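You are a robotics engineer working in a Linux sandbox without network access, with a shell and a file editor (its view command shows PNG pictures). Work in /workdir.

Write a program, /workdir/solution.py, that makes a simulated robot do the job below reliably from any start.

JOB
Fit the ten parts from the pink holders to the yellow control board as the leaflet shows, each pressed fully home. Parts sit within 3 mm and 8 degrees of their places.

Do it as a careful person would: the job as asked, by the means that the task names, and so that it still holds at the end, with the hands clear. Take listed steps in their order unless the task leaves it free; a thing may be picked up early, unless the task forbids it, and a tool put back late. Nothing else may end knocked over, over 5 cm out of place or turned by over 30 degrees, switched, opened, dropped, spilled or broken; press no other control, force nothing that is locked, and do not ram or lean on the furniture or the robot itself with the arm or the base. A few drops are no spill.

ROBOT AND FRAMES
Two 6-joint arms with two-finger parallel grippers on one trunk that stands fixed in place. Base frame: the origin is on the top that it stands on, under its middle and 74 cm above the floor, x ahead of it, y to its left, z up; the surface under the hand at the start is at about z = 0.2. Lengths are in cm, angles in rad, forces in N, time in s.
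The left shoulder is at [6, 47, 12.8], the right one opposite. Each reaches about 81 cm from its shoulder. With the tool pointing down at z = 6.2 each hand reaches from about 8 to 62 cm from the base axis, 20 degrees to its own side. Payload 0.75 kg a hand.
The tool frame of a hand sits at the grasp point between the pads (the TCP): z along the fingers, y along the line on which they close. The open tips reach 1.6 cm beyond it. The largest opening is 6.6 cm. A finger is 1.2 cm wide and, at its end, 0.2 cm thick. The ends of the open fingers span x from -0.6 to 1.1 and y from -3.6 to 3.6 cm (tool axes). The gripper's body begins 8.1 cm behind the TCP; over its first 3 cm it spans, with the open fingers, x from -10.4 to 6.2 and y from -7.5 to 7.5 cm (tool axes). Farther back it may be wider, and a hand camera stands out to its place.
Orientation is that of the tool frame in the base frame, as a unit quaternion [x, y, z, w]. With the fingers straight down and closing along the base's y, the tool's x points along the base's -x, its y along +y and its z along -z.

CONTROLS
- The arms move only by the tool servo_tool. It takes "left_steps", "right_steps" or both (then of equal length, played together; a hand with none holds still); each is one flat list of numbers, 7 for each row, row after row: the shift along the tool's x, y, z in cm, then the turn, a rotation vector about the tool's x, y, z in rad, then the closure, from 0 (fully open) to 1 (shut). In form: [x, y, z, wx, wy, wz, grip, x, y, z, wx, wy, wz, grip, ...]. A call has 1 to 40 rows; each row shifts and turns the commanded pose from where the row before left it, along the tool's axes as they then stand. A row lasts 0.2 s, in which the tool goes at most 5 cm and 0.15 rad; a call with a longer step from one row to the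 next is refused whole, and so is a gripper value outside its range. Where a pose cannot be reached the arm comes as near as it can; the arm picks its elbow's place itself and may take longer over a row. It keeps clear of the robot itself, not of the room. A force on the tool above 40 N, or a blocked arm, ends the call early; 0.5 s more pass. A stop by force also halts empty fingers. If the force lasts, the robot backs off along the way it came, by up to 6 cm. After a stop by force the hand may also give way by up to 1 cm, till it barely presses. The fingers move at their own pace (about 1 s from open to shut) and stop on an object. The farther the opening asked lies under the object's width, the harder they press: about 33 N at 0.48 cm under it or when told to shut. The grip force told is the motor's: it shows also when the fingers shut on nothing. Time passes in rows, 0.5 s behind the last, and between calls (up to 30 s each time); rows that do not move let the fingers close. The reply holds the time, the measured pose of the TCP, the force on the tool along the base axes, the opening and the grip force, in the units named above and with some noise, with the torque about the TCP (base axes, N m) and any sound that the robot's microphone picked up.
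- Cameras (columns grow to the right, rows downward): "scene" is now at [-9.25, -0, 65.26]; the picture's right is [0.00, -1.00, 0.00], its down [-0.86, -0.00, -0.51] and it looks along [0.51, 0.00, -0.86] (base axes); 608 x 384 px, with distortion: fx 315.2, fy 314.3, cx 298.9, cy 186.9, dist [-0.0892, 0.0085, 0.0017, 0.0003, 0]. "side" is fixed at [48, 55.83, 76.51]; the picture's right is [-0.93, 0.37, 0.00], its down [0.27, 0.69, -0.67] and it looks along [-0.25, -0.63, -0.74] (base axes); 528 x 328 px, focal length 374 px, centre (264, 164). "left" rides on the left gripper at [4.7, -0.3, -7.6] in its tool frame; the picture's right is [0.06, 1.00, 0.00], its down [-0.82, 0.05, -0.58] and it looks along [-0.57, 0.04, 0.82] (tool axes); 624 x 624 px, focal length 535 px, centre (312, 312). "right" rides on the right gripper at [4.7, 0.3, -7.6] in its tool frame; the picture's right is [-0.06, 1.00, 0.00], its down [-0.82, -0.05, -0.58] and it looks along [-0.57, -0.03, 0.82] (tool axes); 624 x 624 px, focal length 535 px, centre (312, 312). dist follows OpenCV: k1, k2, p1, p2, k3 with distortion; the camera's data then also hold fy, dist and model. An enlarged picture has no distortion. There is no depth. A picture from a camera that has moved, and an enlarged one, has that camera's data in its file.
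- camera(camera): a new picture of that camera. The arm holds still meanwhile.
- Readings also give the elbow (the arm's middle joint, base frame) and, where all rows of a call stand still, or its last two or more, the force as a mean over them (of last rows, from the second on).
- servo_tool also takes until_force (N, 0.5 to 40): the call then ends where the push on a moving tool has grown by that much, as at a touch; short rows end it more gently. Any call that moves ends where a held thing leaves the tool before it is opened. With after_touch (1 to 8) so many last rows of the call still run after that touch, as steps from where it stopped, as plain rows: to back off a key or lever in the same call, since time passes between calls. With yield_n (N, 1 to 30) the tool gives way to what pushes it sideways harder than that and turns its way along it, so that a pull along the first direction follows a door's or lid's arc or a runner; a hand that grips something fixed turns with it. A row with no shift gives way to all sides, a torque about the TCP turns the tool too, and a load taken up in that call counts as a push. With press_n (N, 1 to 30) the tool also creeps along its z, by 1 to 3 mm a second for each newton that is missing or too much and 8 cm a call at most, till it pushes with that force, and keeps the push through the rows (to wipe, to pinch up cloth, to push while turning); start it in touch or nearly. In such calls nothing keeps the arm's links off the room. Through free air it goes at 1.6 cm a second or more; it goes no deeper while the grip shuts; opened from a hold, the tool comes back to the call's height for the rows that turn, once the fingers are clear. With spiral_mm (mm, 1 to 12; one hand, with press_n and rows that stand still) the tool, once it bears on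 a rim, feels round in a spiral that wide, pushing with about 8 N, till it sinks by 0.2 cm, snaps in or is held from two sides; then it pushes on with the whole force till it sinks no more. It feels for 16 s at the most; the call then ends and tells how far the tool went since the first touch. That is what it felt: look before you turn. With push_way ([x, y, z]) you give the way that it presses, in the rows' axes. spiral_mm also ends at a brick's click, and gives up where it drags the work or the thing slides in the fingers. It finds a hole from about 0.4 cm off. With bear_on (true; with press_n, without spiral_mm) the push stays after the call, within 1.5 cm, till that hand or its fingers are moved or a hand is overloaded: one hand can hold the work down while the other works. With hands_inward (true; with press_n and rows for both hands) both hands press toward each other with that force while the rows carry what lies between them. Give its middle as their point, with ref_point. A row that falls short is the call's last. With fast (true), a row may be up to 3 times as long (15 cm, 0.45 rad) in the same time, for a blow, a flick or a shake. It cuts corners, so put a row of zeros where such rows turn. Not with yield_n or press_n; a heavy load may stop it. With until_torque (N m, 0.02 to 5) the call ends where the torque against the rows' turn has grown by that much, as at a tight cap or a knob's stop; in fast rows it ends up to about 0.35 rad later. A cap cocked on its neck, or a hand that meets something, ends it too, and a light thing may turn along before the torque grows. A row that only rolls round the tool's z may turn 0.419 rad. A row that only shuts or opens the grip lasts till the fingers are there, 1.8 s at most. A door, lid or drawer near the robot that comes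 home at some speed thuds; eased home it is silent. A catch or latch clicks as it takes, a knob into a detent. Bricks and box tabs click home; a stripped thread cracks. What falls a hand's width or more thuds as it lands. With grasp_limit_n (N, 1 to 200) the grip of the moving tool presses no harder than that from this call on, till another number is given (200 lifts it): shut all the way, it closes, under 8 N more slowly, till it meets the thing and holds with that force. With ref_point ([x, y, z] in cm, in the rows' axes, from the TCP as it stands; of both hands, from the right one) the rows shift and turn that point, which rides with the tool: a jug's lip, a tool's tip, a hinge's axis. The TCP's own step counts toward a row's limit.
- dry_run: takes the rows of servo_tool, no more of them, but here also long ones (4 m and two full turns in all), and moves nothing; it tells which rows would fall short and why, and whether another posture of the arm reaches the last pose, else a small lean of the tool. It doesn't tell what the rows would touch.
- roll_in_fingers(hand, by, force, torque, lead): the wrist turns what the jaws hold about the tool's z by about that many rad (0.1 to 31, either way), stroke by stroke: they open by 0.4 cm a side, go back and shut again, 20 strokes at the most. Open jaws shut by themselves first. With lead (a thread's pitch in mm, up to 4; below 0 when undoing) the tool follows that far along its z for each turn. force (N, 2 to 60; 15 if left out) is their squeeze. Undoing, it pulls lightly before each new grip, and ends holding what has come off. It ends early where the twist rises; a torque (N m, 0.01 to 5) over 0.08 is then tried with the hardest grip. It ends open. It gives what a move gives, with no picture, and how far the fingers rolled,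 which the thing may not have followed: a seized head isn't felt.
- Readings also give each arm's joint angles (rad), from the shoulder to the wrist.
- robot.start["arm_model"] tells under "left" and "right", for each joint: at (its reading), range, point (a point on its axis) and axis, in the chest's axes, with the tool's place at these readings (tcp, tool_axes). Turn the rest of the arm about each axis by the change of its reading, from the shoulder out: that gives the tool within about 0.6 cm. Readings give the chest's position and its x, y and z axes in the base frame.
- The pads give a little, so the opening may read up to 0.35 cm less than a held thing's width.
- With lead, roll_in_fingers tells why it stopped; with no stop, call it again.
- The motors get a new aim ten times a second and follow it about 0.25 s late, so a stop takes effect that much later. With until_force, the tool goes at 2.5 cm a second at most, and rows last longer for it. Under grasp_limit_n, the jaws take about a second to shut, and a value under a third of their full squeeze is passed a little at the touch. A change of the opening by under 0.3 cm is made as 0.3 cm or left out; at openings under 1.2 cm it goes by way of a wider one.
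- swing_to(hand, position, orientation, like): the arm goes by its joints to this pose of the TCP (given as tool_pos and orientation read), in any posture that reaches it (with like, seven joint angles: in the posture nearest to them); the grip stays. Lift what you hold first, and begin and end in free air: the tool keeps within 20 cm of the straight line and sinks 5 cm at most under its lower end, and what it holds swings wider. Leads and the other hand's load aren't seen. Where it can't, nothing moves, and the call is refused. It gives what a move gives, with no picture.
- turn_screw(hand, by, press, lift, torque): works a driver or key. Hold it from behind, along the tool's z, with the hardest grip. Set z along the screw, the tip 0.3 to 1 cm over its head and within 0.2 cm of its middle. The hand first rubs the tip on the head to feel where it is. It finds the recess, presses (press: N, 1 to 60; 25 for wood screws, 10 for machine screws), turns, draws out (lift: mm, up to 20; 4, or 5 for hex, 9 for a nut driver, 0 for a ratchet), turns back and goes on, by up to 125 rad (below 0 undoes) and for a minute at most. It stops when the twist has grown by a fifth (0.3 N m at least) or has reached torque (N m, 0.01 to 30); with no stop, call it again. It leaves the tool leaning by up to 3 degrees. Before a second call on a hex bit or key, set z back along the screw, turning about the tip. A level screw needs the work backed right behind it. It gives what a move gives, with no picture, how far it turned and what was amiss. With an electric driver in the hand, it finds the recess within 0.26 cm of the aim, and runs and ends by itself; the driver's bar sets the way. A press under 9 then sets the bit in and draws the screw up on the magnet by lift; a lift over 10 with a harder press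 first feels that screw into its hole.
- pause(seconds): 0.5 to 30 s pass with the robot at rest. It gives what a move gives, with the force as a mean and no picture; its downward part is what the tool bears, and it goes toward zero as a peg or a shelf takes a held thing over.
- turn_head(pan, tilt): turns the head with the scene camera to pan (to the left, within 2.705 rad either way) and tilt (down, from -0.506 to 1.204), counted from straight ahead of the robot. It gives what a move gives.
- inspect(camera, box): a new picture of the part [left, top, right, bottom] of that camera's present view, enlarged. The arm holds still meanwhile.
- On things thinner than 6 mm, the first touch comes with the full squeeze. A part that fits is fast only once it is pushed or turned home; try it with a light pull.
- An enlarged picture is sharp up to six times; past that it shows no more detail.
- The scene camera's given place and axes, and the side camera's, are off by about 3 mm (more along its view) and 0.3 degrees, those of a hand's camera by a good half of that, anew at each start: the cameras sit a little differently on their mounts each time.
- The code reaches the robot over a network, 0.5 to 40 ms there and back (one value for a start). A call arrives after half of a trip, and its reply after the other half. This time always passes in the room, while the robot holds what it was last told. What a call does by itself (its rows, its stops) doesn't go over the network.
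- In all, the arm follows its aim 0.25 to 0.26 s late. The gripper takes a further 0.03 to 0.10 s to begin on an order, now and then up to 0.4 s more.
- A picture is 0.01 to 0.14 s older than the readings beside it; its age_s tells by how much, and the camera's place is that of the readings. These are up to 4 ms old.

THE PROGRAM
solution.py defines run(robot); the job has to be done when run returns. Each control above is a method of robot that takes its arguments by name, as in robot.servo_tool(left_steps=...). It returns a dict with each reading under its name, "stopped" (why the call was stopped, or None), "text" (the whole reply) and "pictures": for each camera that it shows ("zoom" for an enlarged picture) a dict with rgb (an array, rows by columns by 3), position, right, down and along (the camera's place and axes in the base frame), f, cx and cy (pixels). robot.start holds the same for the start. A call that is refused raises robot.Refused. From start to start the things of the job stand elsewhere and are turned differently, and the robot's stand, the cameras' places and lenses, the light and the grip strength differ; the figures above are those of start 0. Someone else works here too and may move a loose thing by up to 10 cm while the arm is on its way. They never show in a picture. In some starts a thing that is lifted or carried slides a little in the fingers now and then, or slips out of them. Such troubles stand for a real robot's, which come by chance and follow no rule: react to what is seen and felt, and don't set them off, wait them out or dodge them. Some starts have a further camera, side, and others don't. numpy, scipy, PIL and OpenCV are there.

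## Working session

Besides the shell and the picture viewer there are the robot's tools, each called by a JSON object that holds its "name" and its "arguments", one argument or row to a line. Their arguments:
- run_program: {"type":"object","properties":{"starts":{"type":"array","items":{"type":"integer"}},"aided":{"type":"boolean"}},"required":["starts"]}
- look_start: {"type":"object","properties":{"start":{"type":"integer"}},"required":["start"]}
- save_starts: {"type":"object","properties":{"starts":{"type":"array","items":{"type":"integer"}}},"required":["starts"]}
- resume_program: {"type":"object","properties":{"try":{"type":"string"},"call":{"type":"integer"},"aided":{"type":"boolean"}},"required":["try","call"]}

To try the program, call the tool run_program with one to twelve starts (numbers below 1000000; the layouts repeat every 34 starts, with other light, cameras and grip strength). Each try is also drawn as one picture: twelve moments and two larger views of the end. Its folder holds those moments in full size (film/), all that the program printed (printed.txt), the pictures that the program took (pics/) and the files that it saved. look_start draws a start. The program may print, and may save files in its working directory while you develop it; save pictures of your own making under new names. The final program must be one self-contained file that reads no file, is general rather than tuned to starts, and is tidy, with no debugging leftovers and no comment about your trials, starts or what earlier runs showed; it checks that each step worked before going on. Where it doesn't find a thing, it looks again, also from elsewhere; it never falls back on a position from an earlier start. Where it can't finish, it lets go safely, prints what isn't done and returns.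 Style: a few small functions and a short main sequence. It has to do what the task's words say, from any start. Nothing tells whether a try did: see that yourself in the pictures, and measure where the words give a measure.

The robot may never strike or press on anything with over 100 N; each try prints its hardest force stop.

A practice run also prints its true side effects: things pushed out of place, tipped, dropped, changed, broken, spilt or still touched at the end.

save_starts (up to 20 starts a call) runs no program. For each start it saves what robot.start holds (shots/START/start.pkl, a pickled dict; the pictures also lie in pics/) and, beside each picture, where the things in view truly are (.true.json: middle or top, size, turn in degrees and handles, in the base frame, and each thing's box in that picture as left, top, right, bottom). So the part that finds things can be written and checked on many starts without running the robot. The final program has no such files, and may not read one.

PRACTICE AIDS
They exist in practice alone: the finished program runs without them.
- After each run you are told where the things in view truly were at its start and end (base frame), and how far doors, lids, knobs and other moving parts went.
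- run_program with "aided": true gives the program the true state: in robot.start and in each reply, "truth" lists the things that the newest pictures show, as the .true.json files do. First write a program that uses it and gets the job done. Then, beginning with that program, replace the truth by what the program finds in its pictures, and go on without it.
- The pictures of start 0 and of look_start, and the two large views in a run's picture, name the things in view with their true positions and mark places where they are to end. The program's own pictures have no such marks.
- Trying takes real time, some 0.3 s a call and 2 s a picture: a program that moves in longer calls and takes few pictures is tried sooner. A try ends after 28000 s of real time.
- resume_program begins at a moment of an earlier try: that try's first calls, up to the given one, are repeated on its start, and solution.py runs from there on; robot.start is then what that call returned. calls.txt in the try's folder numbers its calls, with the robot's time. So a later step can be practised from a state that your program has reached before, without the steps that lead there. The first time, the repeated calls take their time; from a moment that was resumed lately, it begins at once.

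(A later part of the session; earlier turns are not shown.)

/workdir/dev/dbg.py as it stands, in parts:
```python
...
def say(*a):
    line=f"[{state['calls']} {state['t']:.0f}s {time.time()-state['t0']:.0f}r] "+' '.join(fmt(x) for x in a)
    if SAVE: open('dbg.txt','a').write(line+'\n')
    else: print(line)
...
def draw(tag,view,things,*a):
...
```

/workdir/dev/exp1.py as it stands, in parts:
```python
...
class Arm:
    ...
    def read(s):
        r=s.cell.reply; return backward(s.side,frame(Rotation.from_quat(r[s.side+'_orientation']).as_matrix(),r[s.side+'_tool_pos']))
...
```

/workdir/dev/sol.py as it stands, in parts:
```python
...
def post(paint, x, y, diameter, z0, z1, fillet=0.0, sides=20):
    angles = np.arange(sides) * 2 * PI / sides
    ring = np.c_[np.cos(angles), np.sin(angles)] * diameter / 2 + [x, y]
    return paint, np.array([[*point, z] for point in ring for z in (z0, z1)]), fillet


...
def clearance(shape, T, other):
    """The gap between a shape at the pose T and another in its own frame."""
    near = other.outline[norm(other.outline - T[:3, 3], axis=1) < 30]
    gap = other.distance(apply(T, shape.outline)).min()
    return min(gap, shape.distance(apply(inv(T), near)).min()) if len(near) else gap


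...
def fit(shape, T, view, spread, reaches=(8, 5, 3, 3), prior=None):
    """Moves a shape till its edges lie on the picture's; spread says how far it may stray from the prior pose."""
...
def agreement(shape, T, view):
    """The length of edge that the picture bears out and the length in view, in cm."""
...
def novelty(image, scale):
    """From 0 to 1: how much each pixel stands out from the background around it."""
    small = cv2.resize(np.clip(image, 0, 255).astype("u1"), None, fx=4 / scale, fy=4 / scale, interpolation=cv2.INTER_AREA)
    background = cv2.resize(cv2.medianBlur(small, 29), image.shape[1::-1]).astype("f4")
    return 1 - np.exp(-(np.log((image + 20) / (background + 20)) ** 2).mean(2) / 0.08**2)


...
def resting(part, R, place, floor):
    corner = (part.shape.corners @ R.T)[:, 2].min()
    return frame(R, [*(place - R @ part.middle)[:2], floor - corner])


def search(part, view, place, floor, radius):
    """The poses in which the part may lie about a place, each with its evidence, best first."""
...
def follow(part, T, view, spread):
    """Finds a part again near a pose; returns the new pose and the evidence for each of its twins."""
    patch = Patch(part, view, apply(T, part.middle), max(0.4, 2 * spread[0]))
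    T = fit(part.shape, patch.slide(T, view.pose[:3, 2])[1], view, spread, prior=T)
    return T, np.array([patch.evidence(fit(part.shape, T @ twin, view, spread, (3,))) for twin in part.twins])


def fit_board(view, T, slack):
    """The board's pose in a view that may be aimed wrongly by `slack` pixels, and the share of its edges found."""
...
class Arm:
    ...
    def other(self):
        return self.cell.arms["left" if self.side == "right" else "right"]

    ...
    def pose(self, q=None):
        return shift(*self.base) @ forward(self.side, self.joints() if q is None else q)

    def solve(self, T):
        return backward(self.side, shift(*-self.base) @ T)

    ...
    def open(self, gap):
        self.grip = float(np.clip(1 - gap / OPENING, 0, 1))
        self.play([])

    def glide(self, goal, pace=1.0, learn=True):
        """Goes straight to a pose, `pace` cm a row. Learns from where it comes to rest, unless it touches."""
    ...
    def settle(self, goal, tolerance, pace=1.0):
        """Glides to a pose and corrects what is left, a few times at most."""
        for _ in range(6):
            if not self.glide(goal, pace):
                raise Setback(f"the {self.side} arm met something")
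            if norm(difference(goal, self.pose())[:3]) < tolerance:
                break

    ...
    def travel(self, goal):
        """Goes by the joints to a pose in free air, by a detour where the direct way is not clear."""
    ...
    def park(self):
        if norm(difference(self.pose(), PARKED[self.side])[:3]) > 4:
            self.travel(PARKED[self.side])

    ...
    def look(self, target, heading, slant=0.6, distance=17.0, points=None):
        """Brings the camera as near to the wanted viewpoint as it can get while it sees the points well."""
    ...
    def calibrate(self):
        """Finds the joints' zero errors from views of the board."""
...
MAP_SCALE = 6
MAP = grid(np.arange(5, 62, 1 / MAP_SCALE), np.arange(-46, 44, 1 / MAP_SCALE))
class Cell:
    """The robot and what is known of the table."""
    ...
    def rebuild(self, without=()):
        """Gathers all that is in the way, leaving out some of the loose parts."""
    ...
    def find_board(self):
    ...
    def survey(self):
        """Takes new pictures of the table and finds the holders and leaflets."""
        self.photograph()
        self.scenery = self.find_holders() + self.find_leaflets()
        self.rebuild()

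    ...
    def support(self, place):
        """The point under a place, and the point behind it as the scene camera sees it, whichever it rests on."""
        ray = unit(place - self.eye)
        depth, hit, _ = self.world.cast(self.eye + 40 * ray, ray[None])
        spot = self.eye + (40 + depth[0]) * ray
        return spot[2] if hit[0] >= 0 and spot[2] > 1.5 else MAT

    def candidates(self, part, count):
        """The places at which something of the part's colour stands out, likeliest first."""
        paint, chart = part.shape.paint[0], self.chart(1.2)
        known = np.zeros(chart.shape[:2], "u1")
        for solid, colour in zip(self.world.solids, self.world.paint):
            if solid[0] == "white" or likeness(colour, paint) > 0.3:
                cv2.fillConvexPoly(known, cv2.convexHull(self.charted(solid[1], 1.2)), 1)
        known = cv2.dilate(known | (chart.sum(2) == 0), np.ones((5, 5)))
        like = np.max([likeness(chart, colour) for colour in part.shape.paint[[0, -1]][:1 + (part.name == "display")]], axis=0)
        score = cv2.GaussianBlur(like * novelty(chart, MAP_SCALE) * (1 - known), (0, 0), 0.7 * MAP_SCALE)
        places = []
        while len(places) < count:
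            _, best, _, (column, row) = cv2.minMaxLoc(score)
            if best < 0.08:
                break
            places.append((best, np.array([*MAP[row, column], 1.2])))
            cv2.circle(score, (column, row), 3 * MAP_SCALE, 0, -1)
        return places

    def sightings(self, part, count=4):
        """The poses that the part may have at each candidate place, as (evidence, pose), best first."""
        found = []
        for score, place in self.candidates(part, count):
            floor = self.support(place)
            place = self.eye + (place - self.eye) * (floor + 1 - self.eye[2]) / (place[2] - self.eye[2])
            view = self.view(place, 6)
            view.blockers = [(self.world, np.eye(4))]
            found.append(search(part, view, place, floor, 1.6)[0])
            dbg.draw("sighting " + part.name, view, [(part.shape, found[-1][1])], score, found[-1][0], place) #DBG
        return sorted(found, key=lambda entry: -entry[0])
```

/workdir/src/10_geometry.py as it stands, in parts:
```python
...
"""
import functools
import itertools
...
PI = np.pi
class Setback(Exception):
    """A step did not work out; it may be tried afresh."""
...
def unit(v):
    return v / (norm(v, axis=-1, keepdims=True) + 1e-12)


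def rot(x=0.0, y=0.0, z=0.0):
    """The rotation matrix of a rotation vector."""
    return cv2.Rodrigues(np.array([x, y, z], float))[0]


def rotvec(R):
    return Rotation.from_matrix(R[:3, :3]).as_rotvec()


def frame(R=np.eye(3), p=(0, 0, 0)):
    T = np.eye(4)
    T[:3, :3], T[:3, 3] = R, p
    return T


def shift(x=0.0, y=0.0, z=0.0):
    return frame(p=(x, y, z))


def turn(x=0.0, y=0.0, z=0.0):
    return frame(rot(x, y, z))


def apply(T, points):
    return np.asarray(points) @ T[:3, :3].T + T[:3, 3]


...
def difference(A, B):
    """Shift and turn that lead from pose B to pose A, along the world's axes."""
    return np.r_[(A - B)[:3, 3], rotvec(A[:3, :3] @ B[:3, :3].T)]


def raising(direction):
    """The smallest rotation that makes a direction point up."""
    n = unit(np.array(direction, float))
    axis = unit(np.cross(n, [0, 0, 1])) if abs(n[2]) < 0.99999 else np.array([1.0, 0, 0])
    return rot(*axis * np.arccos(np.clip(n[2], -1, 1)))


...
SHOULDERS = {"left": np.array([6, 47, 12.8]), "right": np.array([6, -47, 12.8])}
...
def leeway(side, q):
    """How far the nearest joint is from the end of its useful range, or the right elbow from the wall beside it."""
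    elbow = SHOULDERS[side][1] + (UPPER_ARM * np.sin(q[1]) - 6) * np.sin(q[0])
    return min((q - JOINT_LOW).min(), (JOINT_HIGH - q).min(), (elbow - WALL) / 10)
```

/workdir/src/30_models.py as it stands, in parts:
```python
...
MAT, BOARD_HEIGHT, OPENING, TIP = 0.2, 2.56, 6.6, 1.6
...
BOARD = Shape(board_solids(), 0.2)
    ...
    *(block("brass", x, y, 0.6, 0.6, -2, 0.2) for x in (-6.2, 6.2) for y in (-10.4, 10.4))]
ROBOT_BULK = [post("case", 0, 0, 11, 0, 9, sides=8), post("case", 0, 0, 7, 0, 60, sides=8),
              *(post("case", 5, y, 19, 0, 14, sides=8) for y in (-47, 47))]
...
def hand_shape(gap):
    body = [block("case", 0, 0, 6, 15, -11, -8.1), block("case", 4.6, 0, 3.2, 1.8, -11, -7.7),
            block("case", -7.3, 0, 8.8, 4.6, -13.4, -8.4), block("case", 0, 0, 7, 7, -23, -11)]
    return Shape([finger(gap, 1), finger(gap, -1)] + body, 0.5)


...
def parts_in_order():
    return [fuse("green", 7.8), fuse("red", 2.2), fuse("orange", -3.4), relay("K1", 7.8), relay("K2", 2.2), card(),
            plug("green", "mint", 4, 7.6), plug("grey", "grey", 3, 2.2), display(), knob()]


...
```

View /workdir/tmp/a.png

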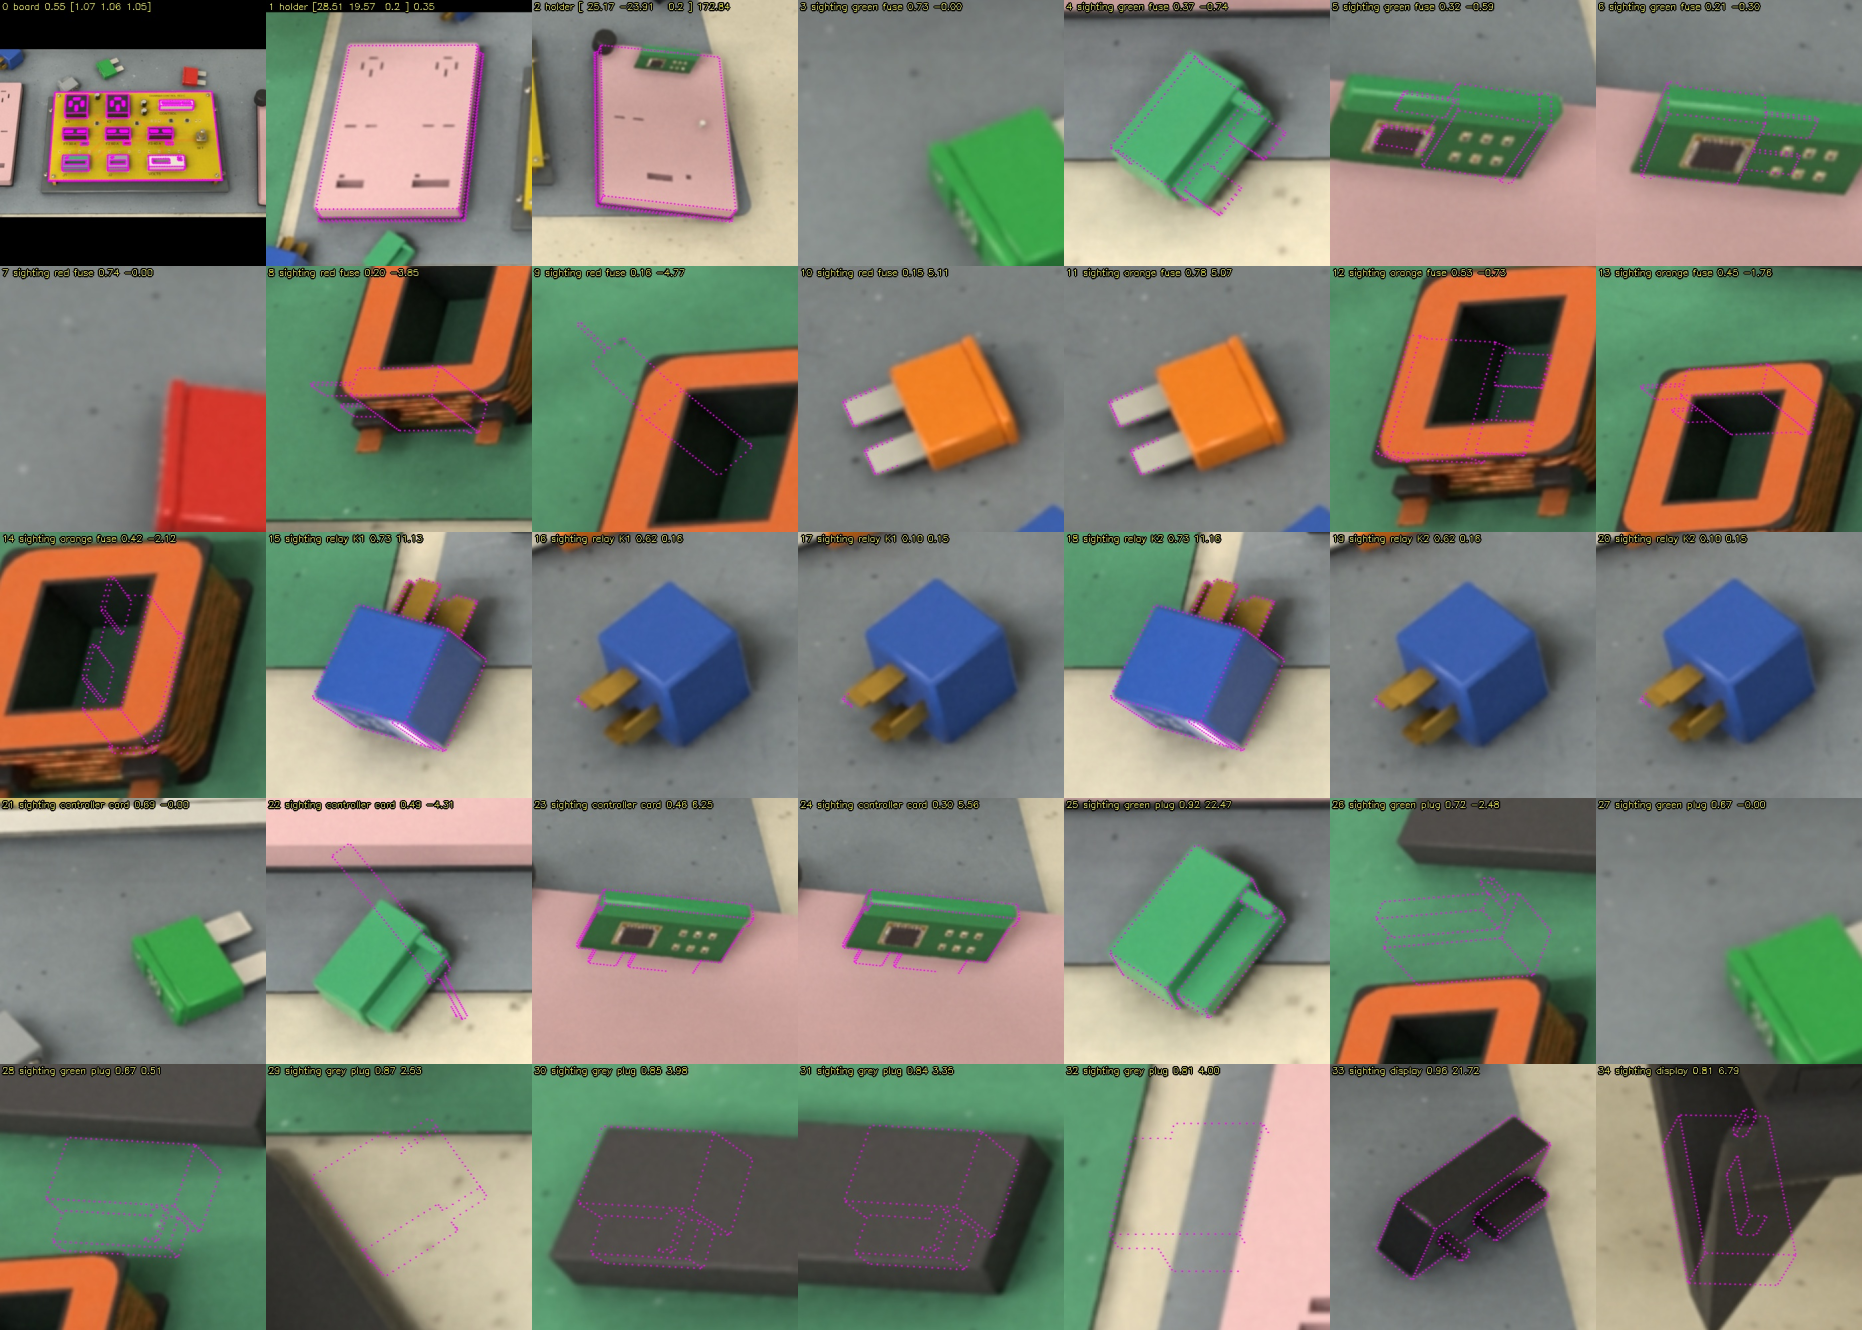

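```bash
cd /workdir; python3 - <<'E'
s=open('/workdir/src/30_models.py').read()
s=s.replace('post("case", 0, 0, 7, 0, 60, sides=8)','post("case", -2, 0, 7, 0, 22, sides=8)')
open('/workdir/src/30_models.py','w').write(s)
s=open('/workdir/src/60_cell.py').read()
s=s.replace('''        score = cv2.GaussianBlur(like * novelty(chart, MAP_SCALE) * (1 - known), (0, 0), 0.7 * MAP_SCALE)
''','''        like *= novelty(chart, MAP_SCALE) * (1 - known)
        score = cv2.GaussianBlur(like, (0, 0), 0.7 * MAP_SCALE) - cv2.blur(like, (7 * MAP_SCALE,) * 2)
        score *= (MAP[..., 1] < 35) & (MAP[..., 1] > -43)
''')
s=s.replace('''            found.append(search(part, view, place, floor, 1.6)[0])''','''            found.append(search(part, view, place, floor, 1.6)[0])''')
open('/workdir/src/60_cell.py','w').write(s)
s=open('/workdir/src/40_vision.py').read()
s=s.replace('''    corner = (part.shape.corners @ R.T)[:, 2].min()
    return frame(R, [*(place - R @ part.middle)[:2], floor - corner])''','''    lowest = (part.shape.corners @ R.T)[:, 2].min() + part.sunk * (R[2, 2] > 0.9)
    return frame(R, [*(place - R @ part.middle)[:2], floor - lowest])''')
open('/workdir/src/40_vision.py','w').write(s)
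E
cat > src/70_plans.py <<'E'
# ---------------------------------------------------------------- choosing grasps and poses

Grasp = collections.namedtuple("Grasp", "cost tool width opening")
UP = np.array([0, 0, 1.0])


def grasps(part, toward, limit):
    """Ways to pinch the part, cheapest first, with the tool at most `limit` off a direction in the part's frame."""
    half, found = part.body / 2, []
    centre = np.array([0, 0, half[2]])
    closings = [(spin[:3, 0], part.body[0], 0) for spin in part.spins] if part.round else [
        (sign * axis, width, 0) for axis, width in zip(np.eye(3)[:2], part.body) for sign in (1, -1)]
    closings += [(sign * UP, 2 * (part.body[2] - part.middle[2]), 1.5) for sign in (1, -1)]
    for closing, width, penalty in closings:
        if abs(closing @ toward) > np.sin(min(limit, 0.7)):
            continue
        straight = unit(toward - closing * (closing @ toward))
        for tilt in np.arange(-4, 5) * 0.2:
            approach = rot(*closing * tilt) @ straight
            off = np.arccos(np.clip(approach @ toward, -1, 1))
            if off > limit:
                continue
            R = np.c_[np.cross(closing, approach), closing, approach]
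            deep, wide = [np.min(half / (np.abs(R[:, k]) + 1e-6)) for k in (2, 0)]
            for short, aside, spare in itertools.product((0.2, 0.35, 0.55, 0.8, 1.2), (0, -0.45, 0.45), (1.4, 0.7)):
                overlap = 2 * deep - short
                if overlap > 0.4:
                    tip = (part.middle if penalty else centre) + approach * min(deep - short, 2 - deep) + R[:, 0] * (aside * wide - 0.25)
                    cost = penalty + 1.5 * off + max(0, 1.2 - overlap) + 0.3 * short + abs(aside) + 0.5 * (spare < 1)
                    found.append(Grasp(cost, frame(R, tip - TIP * approach), width, round(min(width + spare, OPENING), 1)))
    return sorted(found, key=lambda grasp: grasp.cost)


def strain(arm, T):
    """The cost of an awkward posture."""
    q = arm.solve(T) - arm.offset
    room = leeway(arm.side, q)
    return np.inf if room < 0.02 else 4 * max(0, 0.15 - room) + 3 * max(0, 0.7 - q[2]) + 2 * max(0, 0.6 - q[4])


def tightness(gap, least=0.12, ample=0.5):
    """The cost of passing this close."""
    return np.inf if gap < least else 1.5 * max(0, ample - gap) / (ample - least)


def plan_insertion(arm, part, tool, width):
    """The cost of seating the part with this grasp, and the seat, in the turn that suits best."""
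    best, slant = (np.inf, None), np.arccos(np.clip(-tool[2, 2], -1, 1))
    for spin in part.spins if slant < 0.62 else ():
        seat = arm.cell.board @ part.seat @ spin
        T = seat @ tool
        facing_out = unit(part.seat[:2, 3] + [0.01, 0]) @ -T[:2, 0]
        cost = 2 * slant + strain(arm, T) + strain(arm, shift(z=4) @ T) + 0.2 * (1 + facing_out)
        if cost < best[0]:
            cost += tightness(clearance(hand_shape(round(width + 0.8, 1)), T, arm.cell.world), 0.05, 0.2)
            best = (cost, seat) if cost < best[0] else best
    return best


def receiving_grasps(arm, part):
    """The grasps from above with which this arm can seat the part, cheapest first."""
    found = []
    for grasp in grasps(part, -UP, 0.45):
        if abs(grasp.tool[:3, 0] @ (grasp.tool[:3, 3] - part.middle * UP) + 0.25) < 0.3:
            found.append(grasp._replace(cost=grasp.cost + plan_insertion(arm, part, grasp.tool, grasp.width)[0]))
    return sorted((grasp for grasp in found if grasp.cost < np.inf), key=lambda grasp: grasp.cost)


def plan_meeting(giver, part, tool, width, offers):
    """The cost, the taker's grasp and the part's pose for handing it over low above the free table."""
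    taker, hand, usable = giver.other, hand_shape(round(width, 1)), []
    for offer in offers:
        if len(usable) < 4 or offer.cost < sorted(cost for cost, _ in usable)[3]:
            gap = min(clearance(hand_shape(offer.opening), inv(tool) @ offer.tool @ shift(z=-back), hand) for back in (0, 1.5))
            usable += [(offer.cost + tightness(gap, 0.08, 0.35), offer)] * bool(gap > 0.08)
    inward, options = -np.sign(SHOULDERS[giver.side][1]) * PI / 2, []
    for cost, offer in sorted(usable, key=lambda entry: entry[0])[:4]:
        for swing, slant, roll in itertools.product((-1, -0.6, 0, 0.6, 1), (0.45, 0.8, 1.15, 1.5), np.arange(12) * PI / 6):
            R = rot(z=inward + swing) @ rot(y=PI - slant) @ rot(z=roll) @ tool[:3, :3].T
            facing = R @ offer.tool[:3, 2]
            if facing[2] < 0.15 and facing[1] * inward < 0.1:
                for x, z in ((15, 9), (17, 14), (22, 18)):
                    T = frame(R, (x, 0, z))
                    total = cost + 0.08 * z + strain(giver, T @ tool) + strain(taker, T @ offer.tool)
                    options += [(total, offer, T)] * bool(total < np.inf)
    for cost, offer, T in sorted(options, key=lambda option: option[0])[:60]:
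        poses = [(arm, T @ grip @ shift(z=-back)) for arm, grip in ((giver, tool), (taker, offer.tool)) for back in (0, 5)]
        if all(arm.leeway(P) > 0.03 and apply(P, hand.corners)[:, 2].min() > 3 and clearance(hand, P, arm.cell.world) > 2
               for arm, P in poses):
            return cost, offer, T
    return np.inf, None, None


def plan_pick(arm, part, T):
    """The best grasp of a loose part; its cost counts the whole way to the socket."""
    floor = min(MAT, max(apply(T, part.shape.corners)[:, 2].min(), MAT - 0.3))
    offers, options = None, []
    for grasp in grasps(part, T[:3, :3].T @ -UP, 0.85):
        if len(options) >= 40 or (options and grasp.cost > min(option.cost for option in options) + 1.5):
            break
        tool, hand = T @ grasp.tool, hand_shape(grasp.opening)
        cost = grasp.cost + tightness(apply(tool, hand.corners)[:, 2].min() - floor, 0.12, 0.15)
        cost += cost < np.inf and strain(arm, tool) + strain(arm, tool @ shift(z=-4))
        cost += cost < np.inf and tightness(min(clearance(hand, tool @ shift(z=-back), arm.cell.world) for back in (0, 1.5, 4)))
        if cost < np.inf:
            options.append(grasp._replace(cost=cost))
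    best, tried = None, []
    for grasp in sorted(options, key=lambda option: option.cost):
        if (best and grasp.cost > best.cost) or len(tried) == 6:
            break
        if any(norm(rotvec(inv(grasp.tool) @ other)) < 0.3 for other in tried):
            continue
        tried.append(grasp.tool)
        rest = plan_insertion(arm, part, grasp.tool, grasp.width)[0]
        if rest == np.inf:
            offers = receiving_grasps(arm.other, part) if offers is None else offers
            rest = min(plan_meeting(arm, part, grasp.tool, grasp.width, offers)[0], 7.0)
        best = grasp._replace(cost=grasp.cost + rest) if best is None or grasp.cost + rest < best.cost else best
    return best


E
cat > src/80_skills.py <<'E'
# ---------------------------------------------------------------- handling the parts

class Track:
    """Where a part is, and the evidence gathered so far for that pose and for each of its twins."""

    def __init__(self, part, pose):
        self.part, self.pose, self.votes, self.width = part, pose, np.zeros(len(part.twins)), None

    def update(self, view, spread, anchor=np.eye(4)):
        """Refines the pose, which is kept relative to the anchor. Returns the share of the edges that were found."""
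        part = self.part
        T, evidence = follow(part, anchor @ self.pose, view, spread)
        self.votes += evidence - evidence[0]
        best = int(self.votes.argmax())
        if best:
            T, self.votes = fit(part.shape, T @ part.twins[best], view, spread, (3,)), np.roll(self.votes, -best)
        self.pose = inv(anchor) @ T
        found, length = agreement(part.shape, T, view)
        dbg.draw("track " + part.name, view, [(part.shape, T)], found / length, length, evidence, self.votes - self.votes[0], dbg.error(view, part, T)) #DBG
        return found / length


def examine(arm, part, guess):
    """Looks at a loose part from two sides and tells how it lies."""
    cell = arm.cell
    place, floor = apply(guess, part.middle), apply(guess, part.shape.corners)[:, 2].min()
    floor = cell.support(place) if floor > 1.0 else MAT
    arm.open(OPENING)
    heading = np.arctan2(*(place - SHOULDERS[arm.side])[1::-1]) if abs(guess[2, 2]) > 0.9 else np.arctan2(guess[1, 2], guess[0, 2])
    arm.look(place, heading + 0.5, points=apply(guess, part.shape.corners))
    view = arm.view(place, 1.6)
    view.blockers.append((cell.world, np.eye(4)))
    found = search(part, view, place, floor, 1.8)[:5]
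    dbg.draw("examine " + part.name, view, [(part.shape, found[0][1])], np.array([f[0] for f in found]), dbg.error(view, part, found[0][1])) #DBG
    place = apply(found[0][1], part.middle)
    arm.look(place, np.arctan2(view.pose[1, 2], view.pose[0, 2]) + 2.2, points=apply(found[0][1], part.shape.corners))
    second = arm.view(place, 1.6)
    second.blockers.append((cell.world, np.eye(4)))
    spread = (0.25, 0.25, 0.15, 0.08, 0.08, 0.08)
    T = max(found, key=lambda entry: entry[0] + follow(part, entry[1], second, spread)[1][0])[1]
    track = Track(part, T)
    if min(track.update(view, spread), track.update(second, spread)) < 0.2:
        raise Setback(f"the {part.name} is not where it seemed to be")
    return track


def close_in(arm, track, grasp, spread, anchor, ups=(5, 2.2)):
    """Brings the open hand round the part, looking at it again on the way, and shuts it."""
    part, first = track.part, track.pose
    for back in ups:
        goal = anchor() @ first @ grasp.tool @ shift(z=-back)
        if back == ups[0]:
            arm.travel(goal)
            arm.open(grasp.opening)
        arm.settle(goal, 0.3)
        view = arm.view()
        view.blockers.append((arm.cell.world, np.eye(4)))
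        if track.update(view, spread, anchor()) < 0.15:
            raise Setback(f"lost sight of the {part.name}")
        first = min((track.pose @ twin for twin in part.twins), key=lambda T: norm(rotvec(inv(T) @ first)))
    arm.settle(anchor() @ first @ grasp.tool, 0.13, pace=0.6)
    dbg.say("grasp", difference(arm.pose(), anchor() @ first @ grasp.tool)) #DBG
    held = inv(arm.pose()) @ anchor() @ track.pose
    arm.open(0)
    dbg.say("gap", arm.gap, grasp.width, arm.cell.reply[arm.side + "_grasp_force"]) #DBG
    if not grasp.width - 0.55 < arm.gap < grasp.width + 0.4 or arm.gap < 0.1:
        arm.open(grasp.opening)
        raise Setback(f"missed the {part.name}")
    held[1, 3] -= apply(held, part.middle)[1]
    track.pose, track.width, arm.held = held, grasp.width, track


def check_hold(arm, spread=(0.2, 0.2, 0.2, 0.1, 0.1, 0.1), view=None):
    """Measures anew how the part sits in the fingers."""
    track, view = arm.held, view or arm.view()
    if arm.gap < max(0.1, track.width - 0.6):
        arm.held = None
        raise Setback(f"the {track.part.name} has slipped out")
    track.update(view, spread, view.tool)
    dbg.say("held", track.pose[:3, 3], np.degrees(rotvec(track.pose @ turn(x=PI))), arm.gap) #DBG


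def back_off(arm, distance):
    """Draws the hand back along its fingers."""
    arm.glide(arm.pose() @ shift(z=-distance), learn=False)


def lift(arm, height):
    """Raises the hand, leaning away from the shoulder where the elbow needs the room."""
    T = arm.pose()
    outward = unit(np.r_[(T[:3, 3] - SHOULDERS[arm.side])[:2], 0])
    goals = [shift(*UP * height + outward * lean * height) @ T for lean in (0, 0.4, -0.4, 0.8)]
    arm.glide(max(goals, key=lambda goal: min(arm.leeway(goal), 0.02)), 1.5, learn=False)


def pick(cell, part):
    cell.survey()
    cell.loose.pop(part, None)
    cell.rebuild()
    guess = cell.sightings(part)[0][1]
    plans = [(plan.cost, side) for side, arm in cell.arms.items() if (plan := plan_pick(arm, part, guess))]
    dbg.say("plans", plans) #DBG
    if not plans:
        raise Setback(f"no way to get at the {part.name}")
    arm = cell.arms[min(plans)[1]]
    track = examine(arm, part, guess)
    grasp = plan_pick(arm, part, track.pose)
    if not grasp:
        raise Setback(f"no way to get at the {part.name}")
    dbg.say("pick", arm.side, grasp.cost, grasp.width, grasp.opening, grasp.tool[:3, 2], grasp.tool[:3, 3]) #DBG
    close_in(arm, track, grasp, (0.2, 0.2, 0.15, 0.05, 0.05, 0.05), lambda: np.eye(4))
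    back_off(arm, 3)
    lift(arm, 4)
    check_hold(arm)
    return arm


def hand_over(giver, offer, meeting):
    taker, track = giver.other, giver.held
    giver.travel(meeting @ inv(track.pose))
    check_hold(giver)
    close_in(taker, track, offer, (0.3, 0.3, 0.3, 0.05, 0.05, 0.05), giver.pose)
    giver.held = None
    giver.open(giver.gap + 1.6)
    back_off(giver, 5)
    check_hold(taker)
    giver.park()
    return taker


def seat_error(arm, seat):
    """Sees the board and the held part together; returns the seat's pose and the part's."""
    part, view = arm.held.part, arm.view()
    check_hold(arm, (0.1, 0.1, 0.1, 0.04, 0.04, 0.04), view)
    T = view.tool @ arm.held.pose
    view.blockers += [(part.shape, T)] + [(other.shape, arm.cell.board @ other.seat) for other in arm.cell.fitted]
    board, share = fit_board(view, arm.cell.board, 12)
    seat = board @ inv(arm.cell.board) @ seat
    dbg.draw("seat " + part.name, view, [(BOARD, board)], share, difference(board, arm.cell.board), "off", apply(inv(seat) @ T, [0, 0, -part.pins]), np.degrees(rotvec(inv(seat) @ T)), arm.cell.reply[arm.side + "_contact_force"]) #DBG
    return seat, T


def insert(arm, seat):
    track, part = arm.held, arm.held.part
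    arm.travel(seat @ shift(z=part.pins + 2.5) @ inv(track.pose))
    for height in (1.2, 0.4, 0.4):
        true_seat, T = seat_error(arm, seat)
        arm.settle(true_seat @ shift(z=part.pins + height) @ inv(track.pose), 0.1, pace=0.5)
    for height in (part.pins - 0.4, 0, -0.5, -1):
        true_seat, T = seat_error(arm, seat)
        arm.glide(true_seat @ shift(z=height) @ inv(track.pose), 0.25, learn=False)
    true_seat, T = seat_error(arm, seat)
    arm.glide(arm.pose(), learn=False)
    arm.open(arm.gap + 1.0)
    arm.held = None
    back_off(arm, 4)
    view = arm.view()
    board, share = fit_board(view, arm.cell.board, 12)
    track.pose = T
    track.update(view, (0.2, 0.2, 0.3, 0.05, 0.05, 0.05))
    dbg.say("seated", difference(inv(board) @ track.pose, inv(arm.cell.board) @ seat)) #DBG
    lift(arm, 4)


def fit_part(cell, part):
    arm = pick(cell, part)
    tool = inv(arm.held.pose)
    cost, seat = plan_insertion(arm, part, tool, arm.held.width)
    if seat is None:
        cost, offer, meeting = plan_meeting(arm, part, tool, arm.held.width, receiving_grasps(arm.other, part))
        dbg.say("meeting", cost, offer and (offer.width, offer.opening, offer.tool[:3, 1], offer.tool[:3, 2], offer.tool[:3, 3]), meeting is not None and meeting[:3, 2:].T.ravel()) #DBG
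        if offer is None:
            raise Setback("no meeting")
        arm = hand_over(arm, offer, meeting)
        cost, seat = plan_insertion(arm, part, inv(arm.held.pose), arm.held.width)
    insert(arm, seat)
    cell.fitted.append(part)
    cell.rebuild()


E
sed -i 's/^import functools/import collections\nimport functools/' src/10_geometry.py
cat >> dev/dbg.py <<'E'
KEY={'green fuse':'green blade','red fuse':'red blade','orange fuse':'orange blade','relay K1':'relay','relay K2':'relay','controller card':'card','green plug':'green term','grey plug':'grey term','display':'display','knob':'knob'}
def error(view,part,T):
    if not view.truth: return ''
    c=T[:3,:3]@part.middle+T[:3,3]; ts=[t for t in view.truth if KEY[part.name] in t['name']]
    if not ts: return 'no truth'
    t=min(ts,key=lambda t:np.linalg.norm(c-t['centre'])); yaw=np.degrees(np.arctan2(-T[1,1],-T[0,1]))
    return f"true {t['centre']} err {c-t['centre']} yaw {(yaw-t['yaw']+180)%360-180:.0f} tilt {np.degrees(np.arccos(np.clip(T[2,2],-1,1))):.0f}/{t['tilt']}"
E
cat > dev/e_one.py <<'E'
def run(robot):
    cell = Cell(robot, parts_in_order())
    cell.find_board(); cell.survey()
    for arm in cell.arms.values():
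        arm.calibrate(); arm.park()
    for part in cell.parts[:2]:
        try: fit_part(cell, part)
        except Setback as e: dbg.say('SETBACK', e); print(e); break
E
python3 build.py e_one; cat > tmp/q.py <<'E'
import sys,time,pickle; sys.path.insert(0,'/workdir/dev')
from sol import *
dbg.SAVE=False
class R: start=pickle.load(open('shots/0/start.pkl','rb'))
cell=Cell(R,parts_in_order()); cell.board=shift(27.3,-2,2.56); cell.rebuild()
for part in cell.parts:
  for up in part.rests[:3]:
    T=resting(part,rot(z=.7)@raising(up),np.array([40,1,0]),.2); t0=time.time()
    P=[plan_pick(a,part,T) for a in cell.arms.values()]
    print(part.name,up,[p and (round(p.cost,2),p.width) for p in P],round(time.time()-t0,1))
E
python3 tmp/q.py
```

```text
green fuse (1, 0, 0) [(np.float64(3.67), np.float64(2.9)), (np.float64(2.34), np.float64(2.9))] 1.7
green fuse (0, 1, 0) [(np.float64(7.36), np.float64(0.9)), (np.float64(8.33), np.float64(0.9))] 1.4
green fuse (0, 0, -1) [(np.float64(7.41), np.float64(0.9)), (np.float64(7.41), np.float64(2.9))] 1.2
red fuse (1, 0, 0) [(np.float64(2.45), np.float64(2.9)), (np.float64(2.34), np.float64(2.9))] 1.6
red fuse (0, 1, 0) [(np.float64(4.04), np.float64(0.9)), (np.float64(8.33), np.float64(0.9))] 1.5
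red fuse (0, 0, -1) [(np.float64(7.41), np.float64(0.9)), (np.float64(7.41), np.float64(2.9))] 1.3
orange fuse (1, 0, 0) [(np.float64(2.45), np.float64(2.9)), (np.float64(3.35), np.float64(2.9))] 1.8
orange fuse (0, 1, 0) [(np.float64(4.04), np.float64(0.9)), (np.float64(8.33), np.float64(0.9))] 1.5
orange fuse (0, 0, -1) [(np.float64(7.41), np.float64(0.9)), (np.float64(7.41), np.float64(2.9))] 1.4
relay K1 (1, 0, 0) [(np.float64(8.05), np.float64(2.6)), (np.float64(2.87), np.float64(2.6))] 0.7
relay K1 (-1, 0, 0) [(np.float64(8.0), np.float64(2.6)), (np.float64(1.46), np.float64(2.6))] 0.9
relay K1 (0, 1, 0) [(np.float64(4.71), np.float64(2.6)), (np.float64(4.42), np.float64(2.6))] 1.2
relay K2 (1, 0, 0) [(np.float64(2.79), np.float64(2.6)), (np.float64(2.96), np.float64(2.6))] 0.9
relay K2 (-1, 0, 0) [(np.float64(2.74), np.float64(2.6)), (np.float64(1.54), np.float64(2.6))] 1.2
relay K2 (0, 1, 0) [(np.float64(7.36), np.float64(2.6)), (np.float64(4.33), np.float64(2.6))] 1.1
controller card (1, 0, 0) [(np.float64(3.21), np.float64(5.0)), (np.float64(3.83), np.float64(5.0))] 1.4
controller card (-1, 0, 0) [(np.float64(3.21), np.float64(5.0)), (np.float64(3.93), np.float64(5.0))] 1.4
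controller card (0, 0, 1) [(np.float64(2.77), np.float64(0.6)), (np.float64(1.08), np.float64(5.0))] 0.5
green plug (1, 0, 0) [(np.float64(2.17), np.float64(3.0)), (np.float64(2.08), np.float64(3.0))] 1.2
green plug (-1, 0, 0) [(np.float64(2.14), np.float64(3.0)), (np.float64(1.37), np.float64(3.0))] 1.0
green plug (0, 1, 0) [(np.float64(4.48), np.float64(1.4)), (np.float64(8.31), np.float64(1.4))] 1.2
grey plug (1, 0, 0) [(np.float64(3.37), np.float64(2.25)), (np.float64(3.68), np.float64(2.25))] 1.3
grey plug (-1, 0, 0) [(np.float64(3.33), np.float64(2.25)), (np.float64(2.46), np.float64(2.25))] 1.4
grey plug (0, 1, 0) [(np.float64(4.68), np.float64(1.4)), (np.float64(8.28), np.float64(1.4))] 1.2
display (1, 0, 0) [(np.float64(1.95), np.float64(4.6)), (np.float64(1.81), np.float64(4.6))] 0.8
display (-1, 0, 0) [(np.float64(1.89), np.float64(4.6)), (np.float64(1.89), np.float64(4.6))] 0.9
display (0, 1, 0) [(np.float64(1.76), np.float64(2.2)), (np.float64(4.99), np.float64(2.2))] 1.0
knob (1, 0, 0) [(np.float64(7.96), np.float64(2.0)), (np.float64(7.41), np.float64(2.0))] 3.6
knob (0, 0, 1) [(np.float64(2.49), np.float64(2.0)), (np.float64(0.81), np.float64(2.0))] 0.2
knob (0, 0, -1) [(np.float64(7.41), np.float64(2.0)), (np.float64(7.41), np.float64(2.0))] 4.4
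```

{"name": "run_program", "arguments": {
  "starts": [0],
  "aided": true
}}

```text
start 0: the program ran to its end; ended at 251 s after 178 calls; force stops 0; side effects: cb fuse1 is still touched; picture: runs/014_start0/film.png
truly, at the start (base frame, cm): blue plug-in relay middle [16.7, 26.5, 1.5], turned 164.0 degrees; blue plug-in relay middle [41.0, 16.5, 1.5], turned 138.0 degrees; green controller card middle [30.3, -24.9, 3.2], turned -97.0 degrees; green blade fuse middle [39.9, 1.3, 0.6], turned -152.0 degrees; red blade fuse middle [38.0, -11.1, 0.6], turned 173.0 degrees; orange blade fuse middle [47.6, 20.1, 0.6], turned 26.0 degrees; green terminal plug middle [17.3, 19.0, 0.9], turned 148.0 degrees; grey terminal plug middle [36.4, 7.5, 0.9], turned -50.0 degrees; red display module middle [40.5, -28.4, 1.3], turned 128.0 degrees; black knob middle [32.9, -19.9, 2.8], turned 33.0 degrees; pink parts holder middle [24.9, -24.2, 1.4], turned -97.0 degrees; pink parts holder middle [28.5, 19.5, 1.1], turned -90.0 degrees; control board leaflet middle [54.9, -8.7, 13.4], turned -87.0 degrees; brass thumb nut middle [23.4, 32.2, 0.9], turned 90.0 degrees; ferrite bar middle [30.5, 41.0, 0.7], turned -94.0 degrees; copper secondary coil middle [21.6, 41.0, 1.2], turned -86.0 degrees
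truly, at the end (base frame, cm): blue plug-in relay middle [16.7, 26.5, 1.5], turned 164.0 degrees; blue plug-in relay middle [41.0, 16.5, 1.5], turned 138.0 degrees; green controller card middle [30.3, -24.9, 3.2], turned -97.0 degrees; green blade fuse middle [26.8, 5.8, 5.1], turned 90.0 degrees; red blade fuse middle [27.1, 0.3, 11.5], turned 88.0 degrees; orange blade fuse middle [47.6, 20.1, 0.6], turned 26.0 degrees; green terminal plug middle [17.3, 19.0, 0.9], turned 148.0 degrees; grey terminal plug middle [36.4, 7.5, 0.9], turned -50.0 degrees; red display module middle [40.5, -28.4, 1.3], turned 128.0 degrees; black knob middle [32.9, -19.9, 2.8], turned 33.0 degrees; pink parts holder middle [24.9, -24.2, 1.4], turned -97.0 degrees; pink parts holder middle [28.5, 19.5, 1.1], turned -90.0 degrees; control board leaflet middle [54.9, -8.7, 13.4], turned -87.0 degrees; brass thumb nut middle [23.4, 32.2, 0.9], turned 90.0 degrees; copper secondary coil middle [21.6, 41.0, 1.2], turned -86.0 degrees; ferrite bar middle [30.5, 41.0, 0.7], turned -94.0 degrees
```

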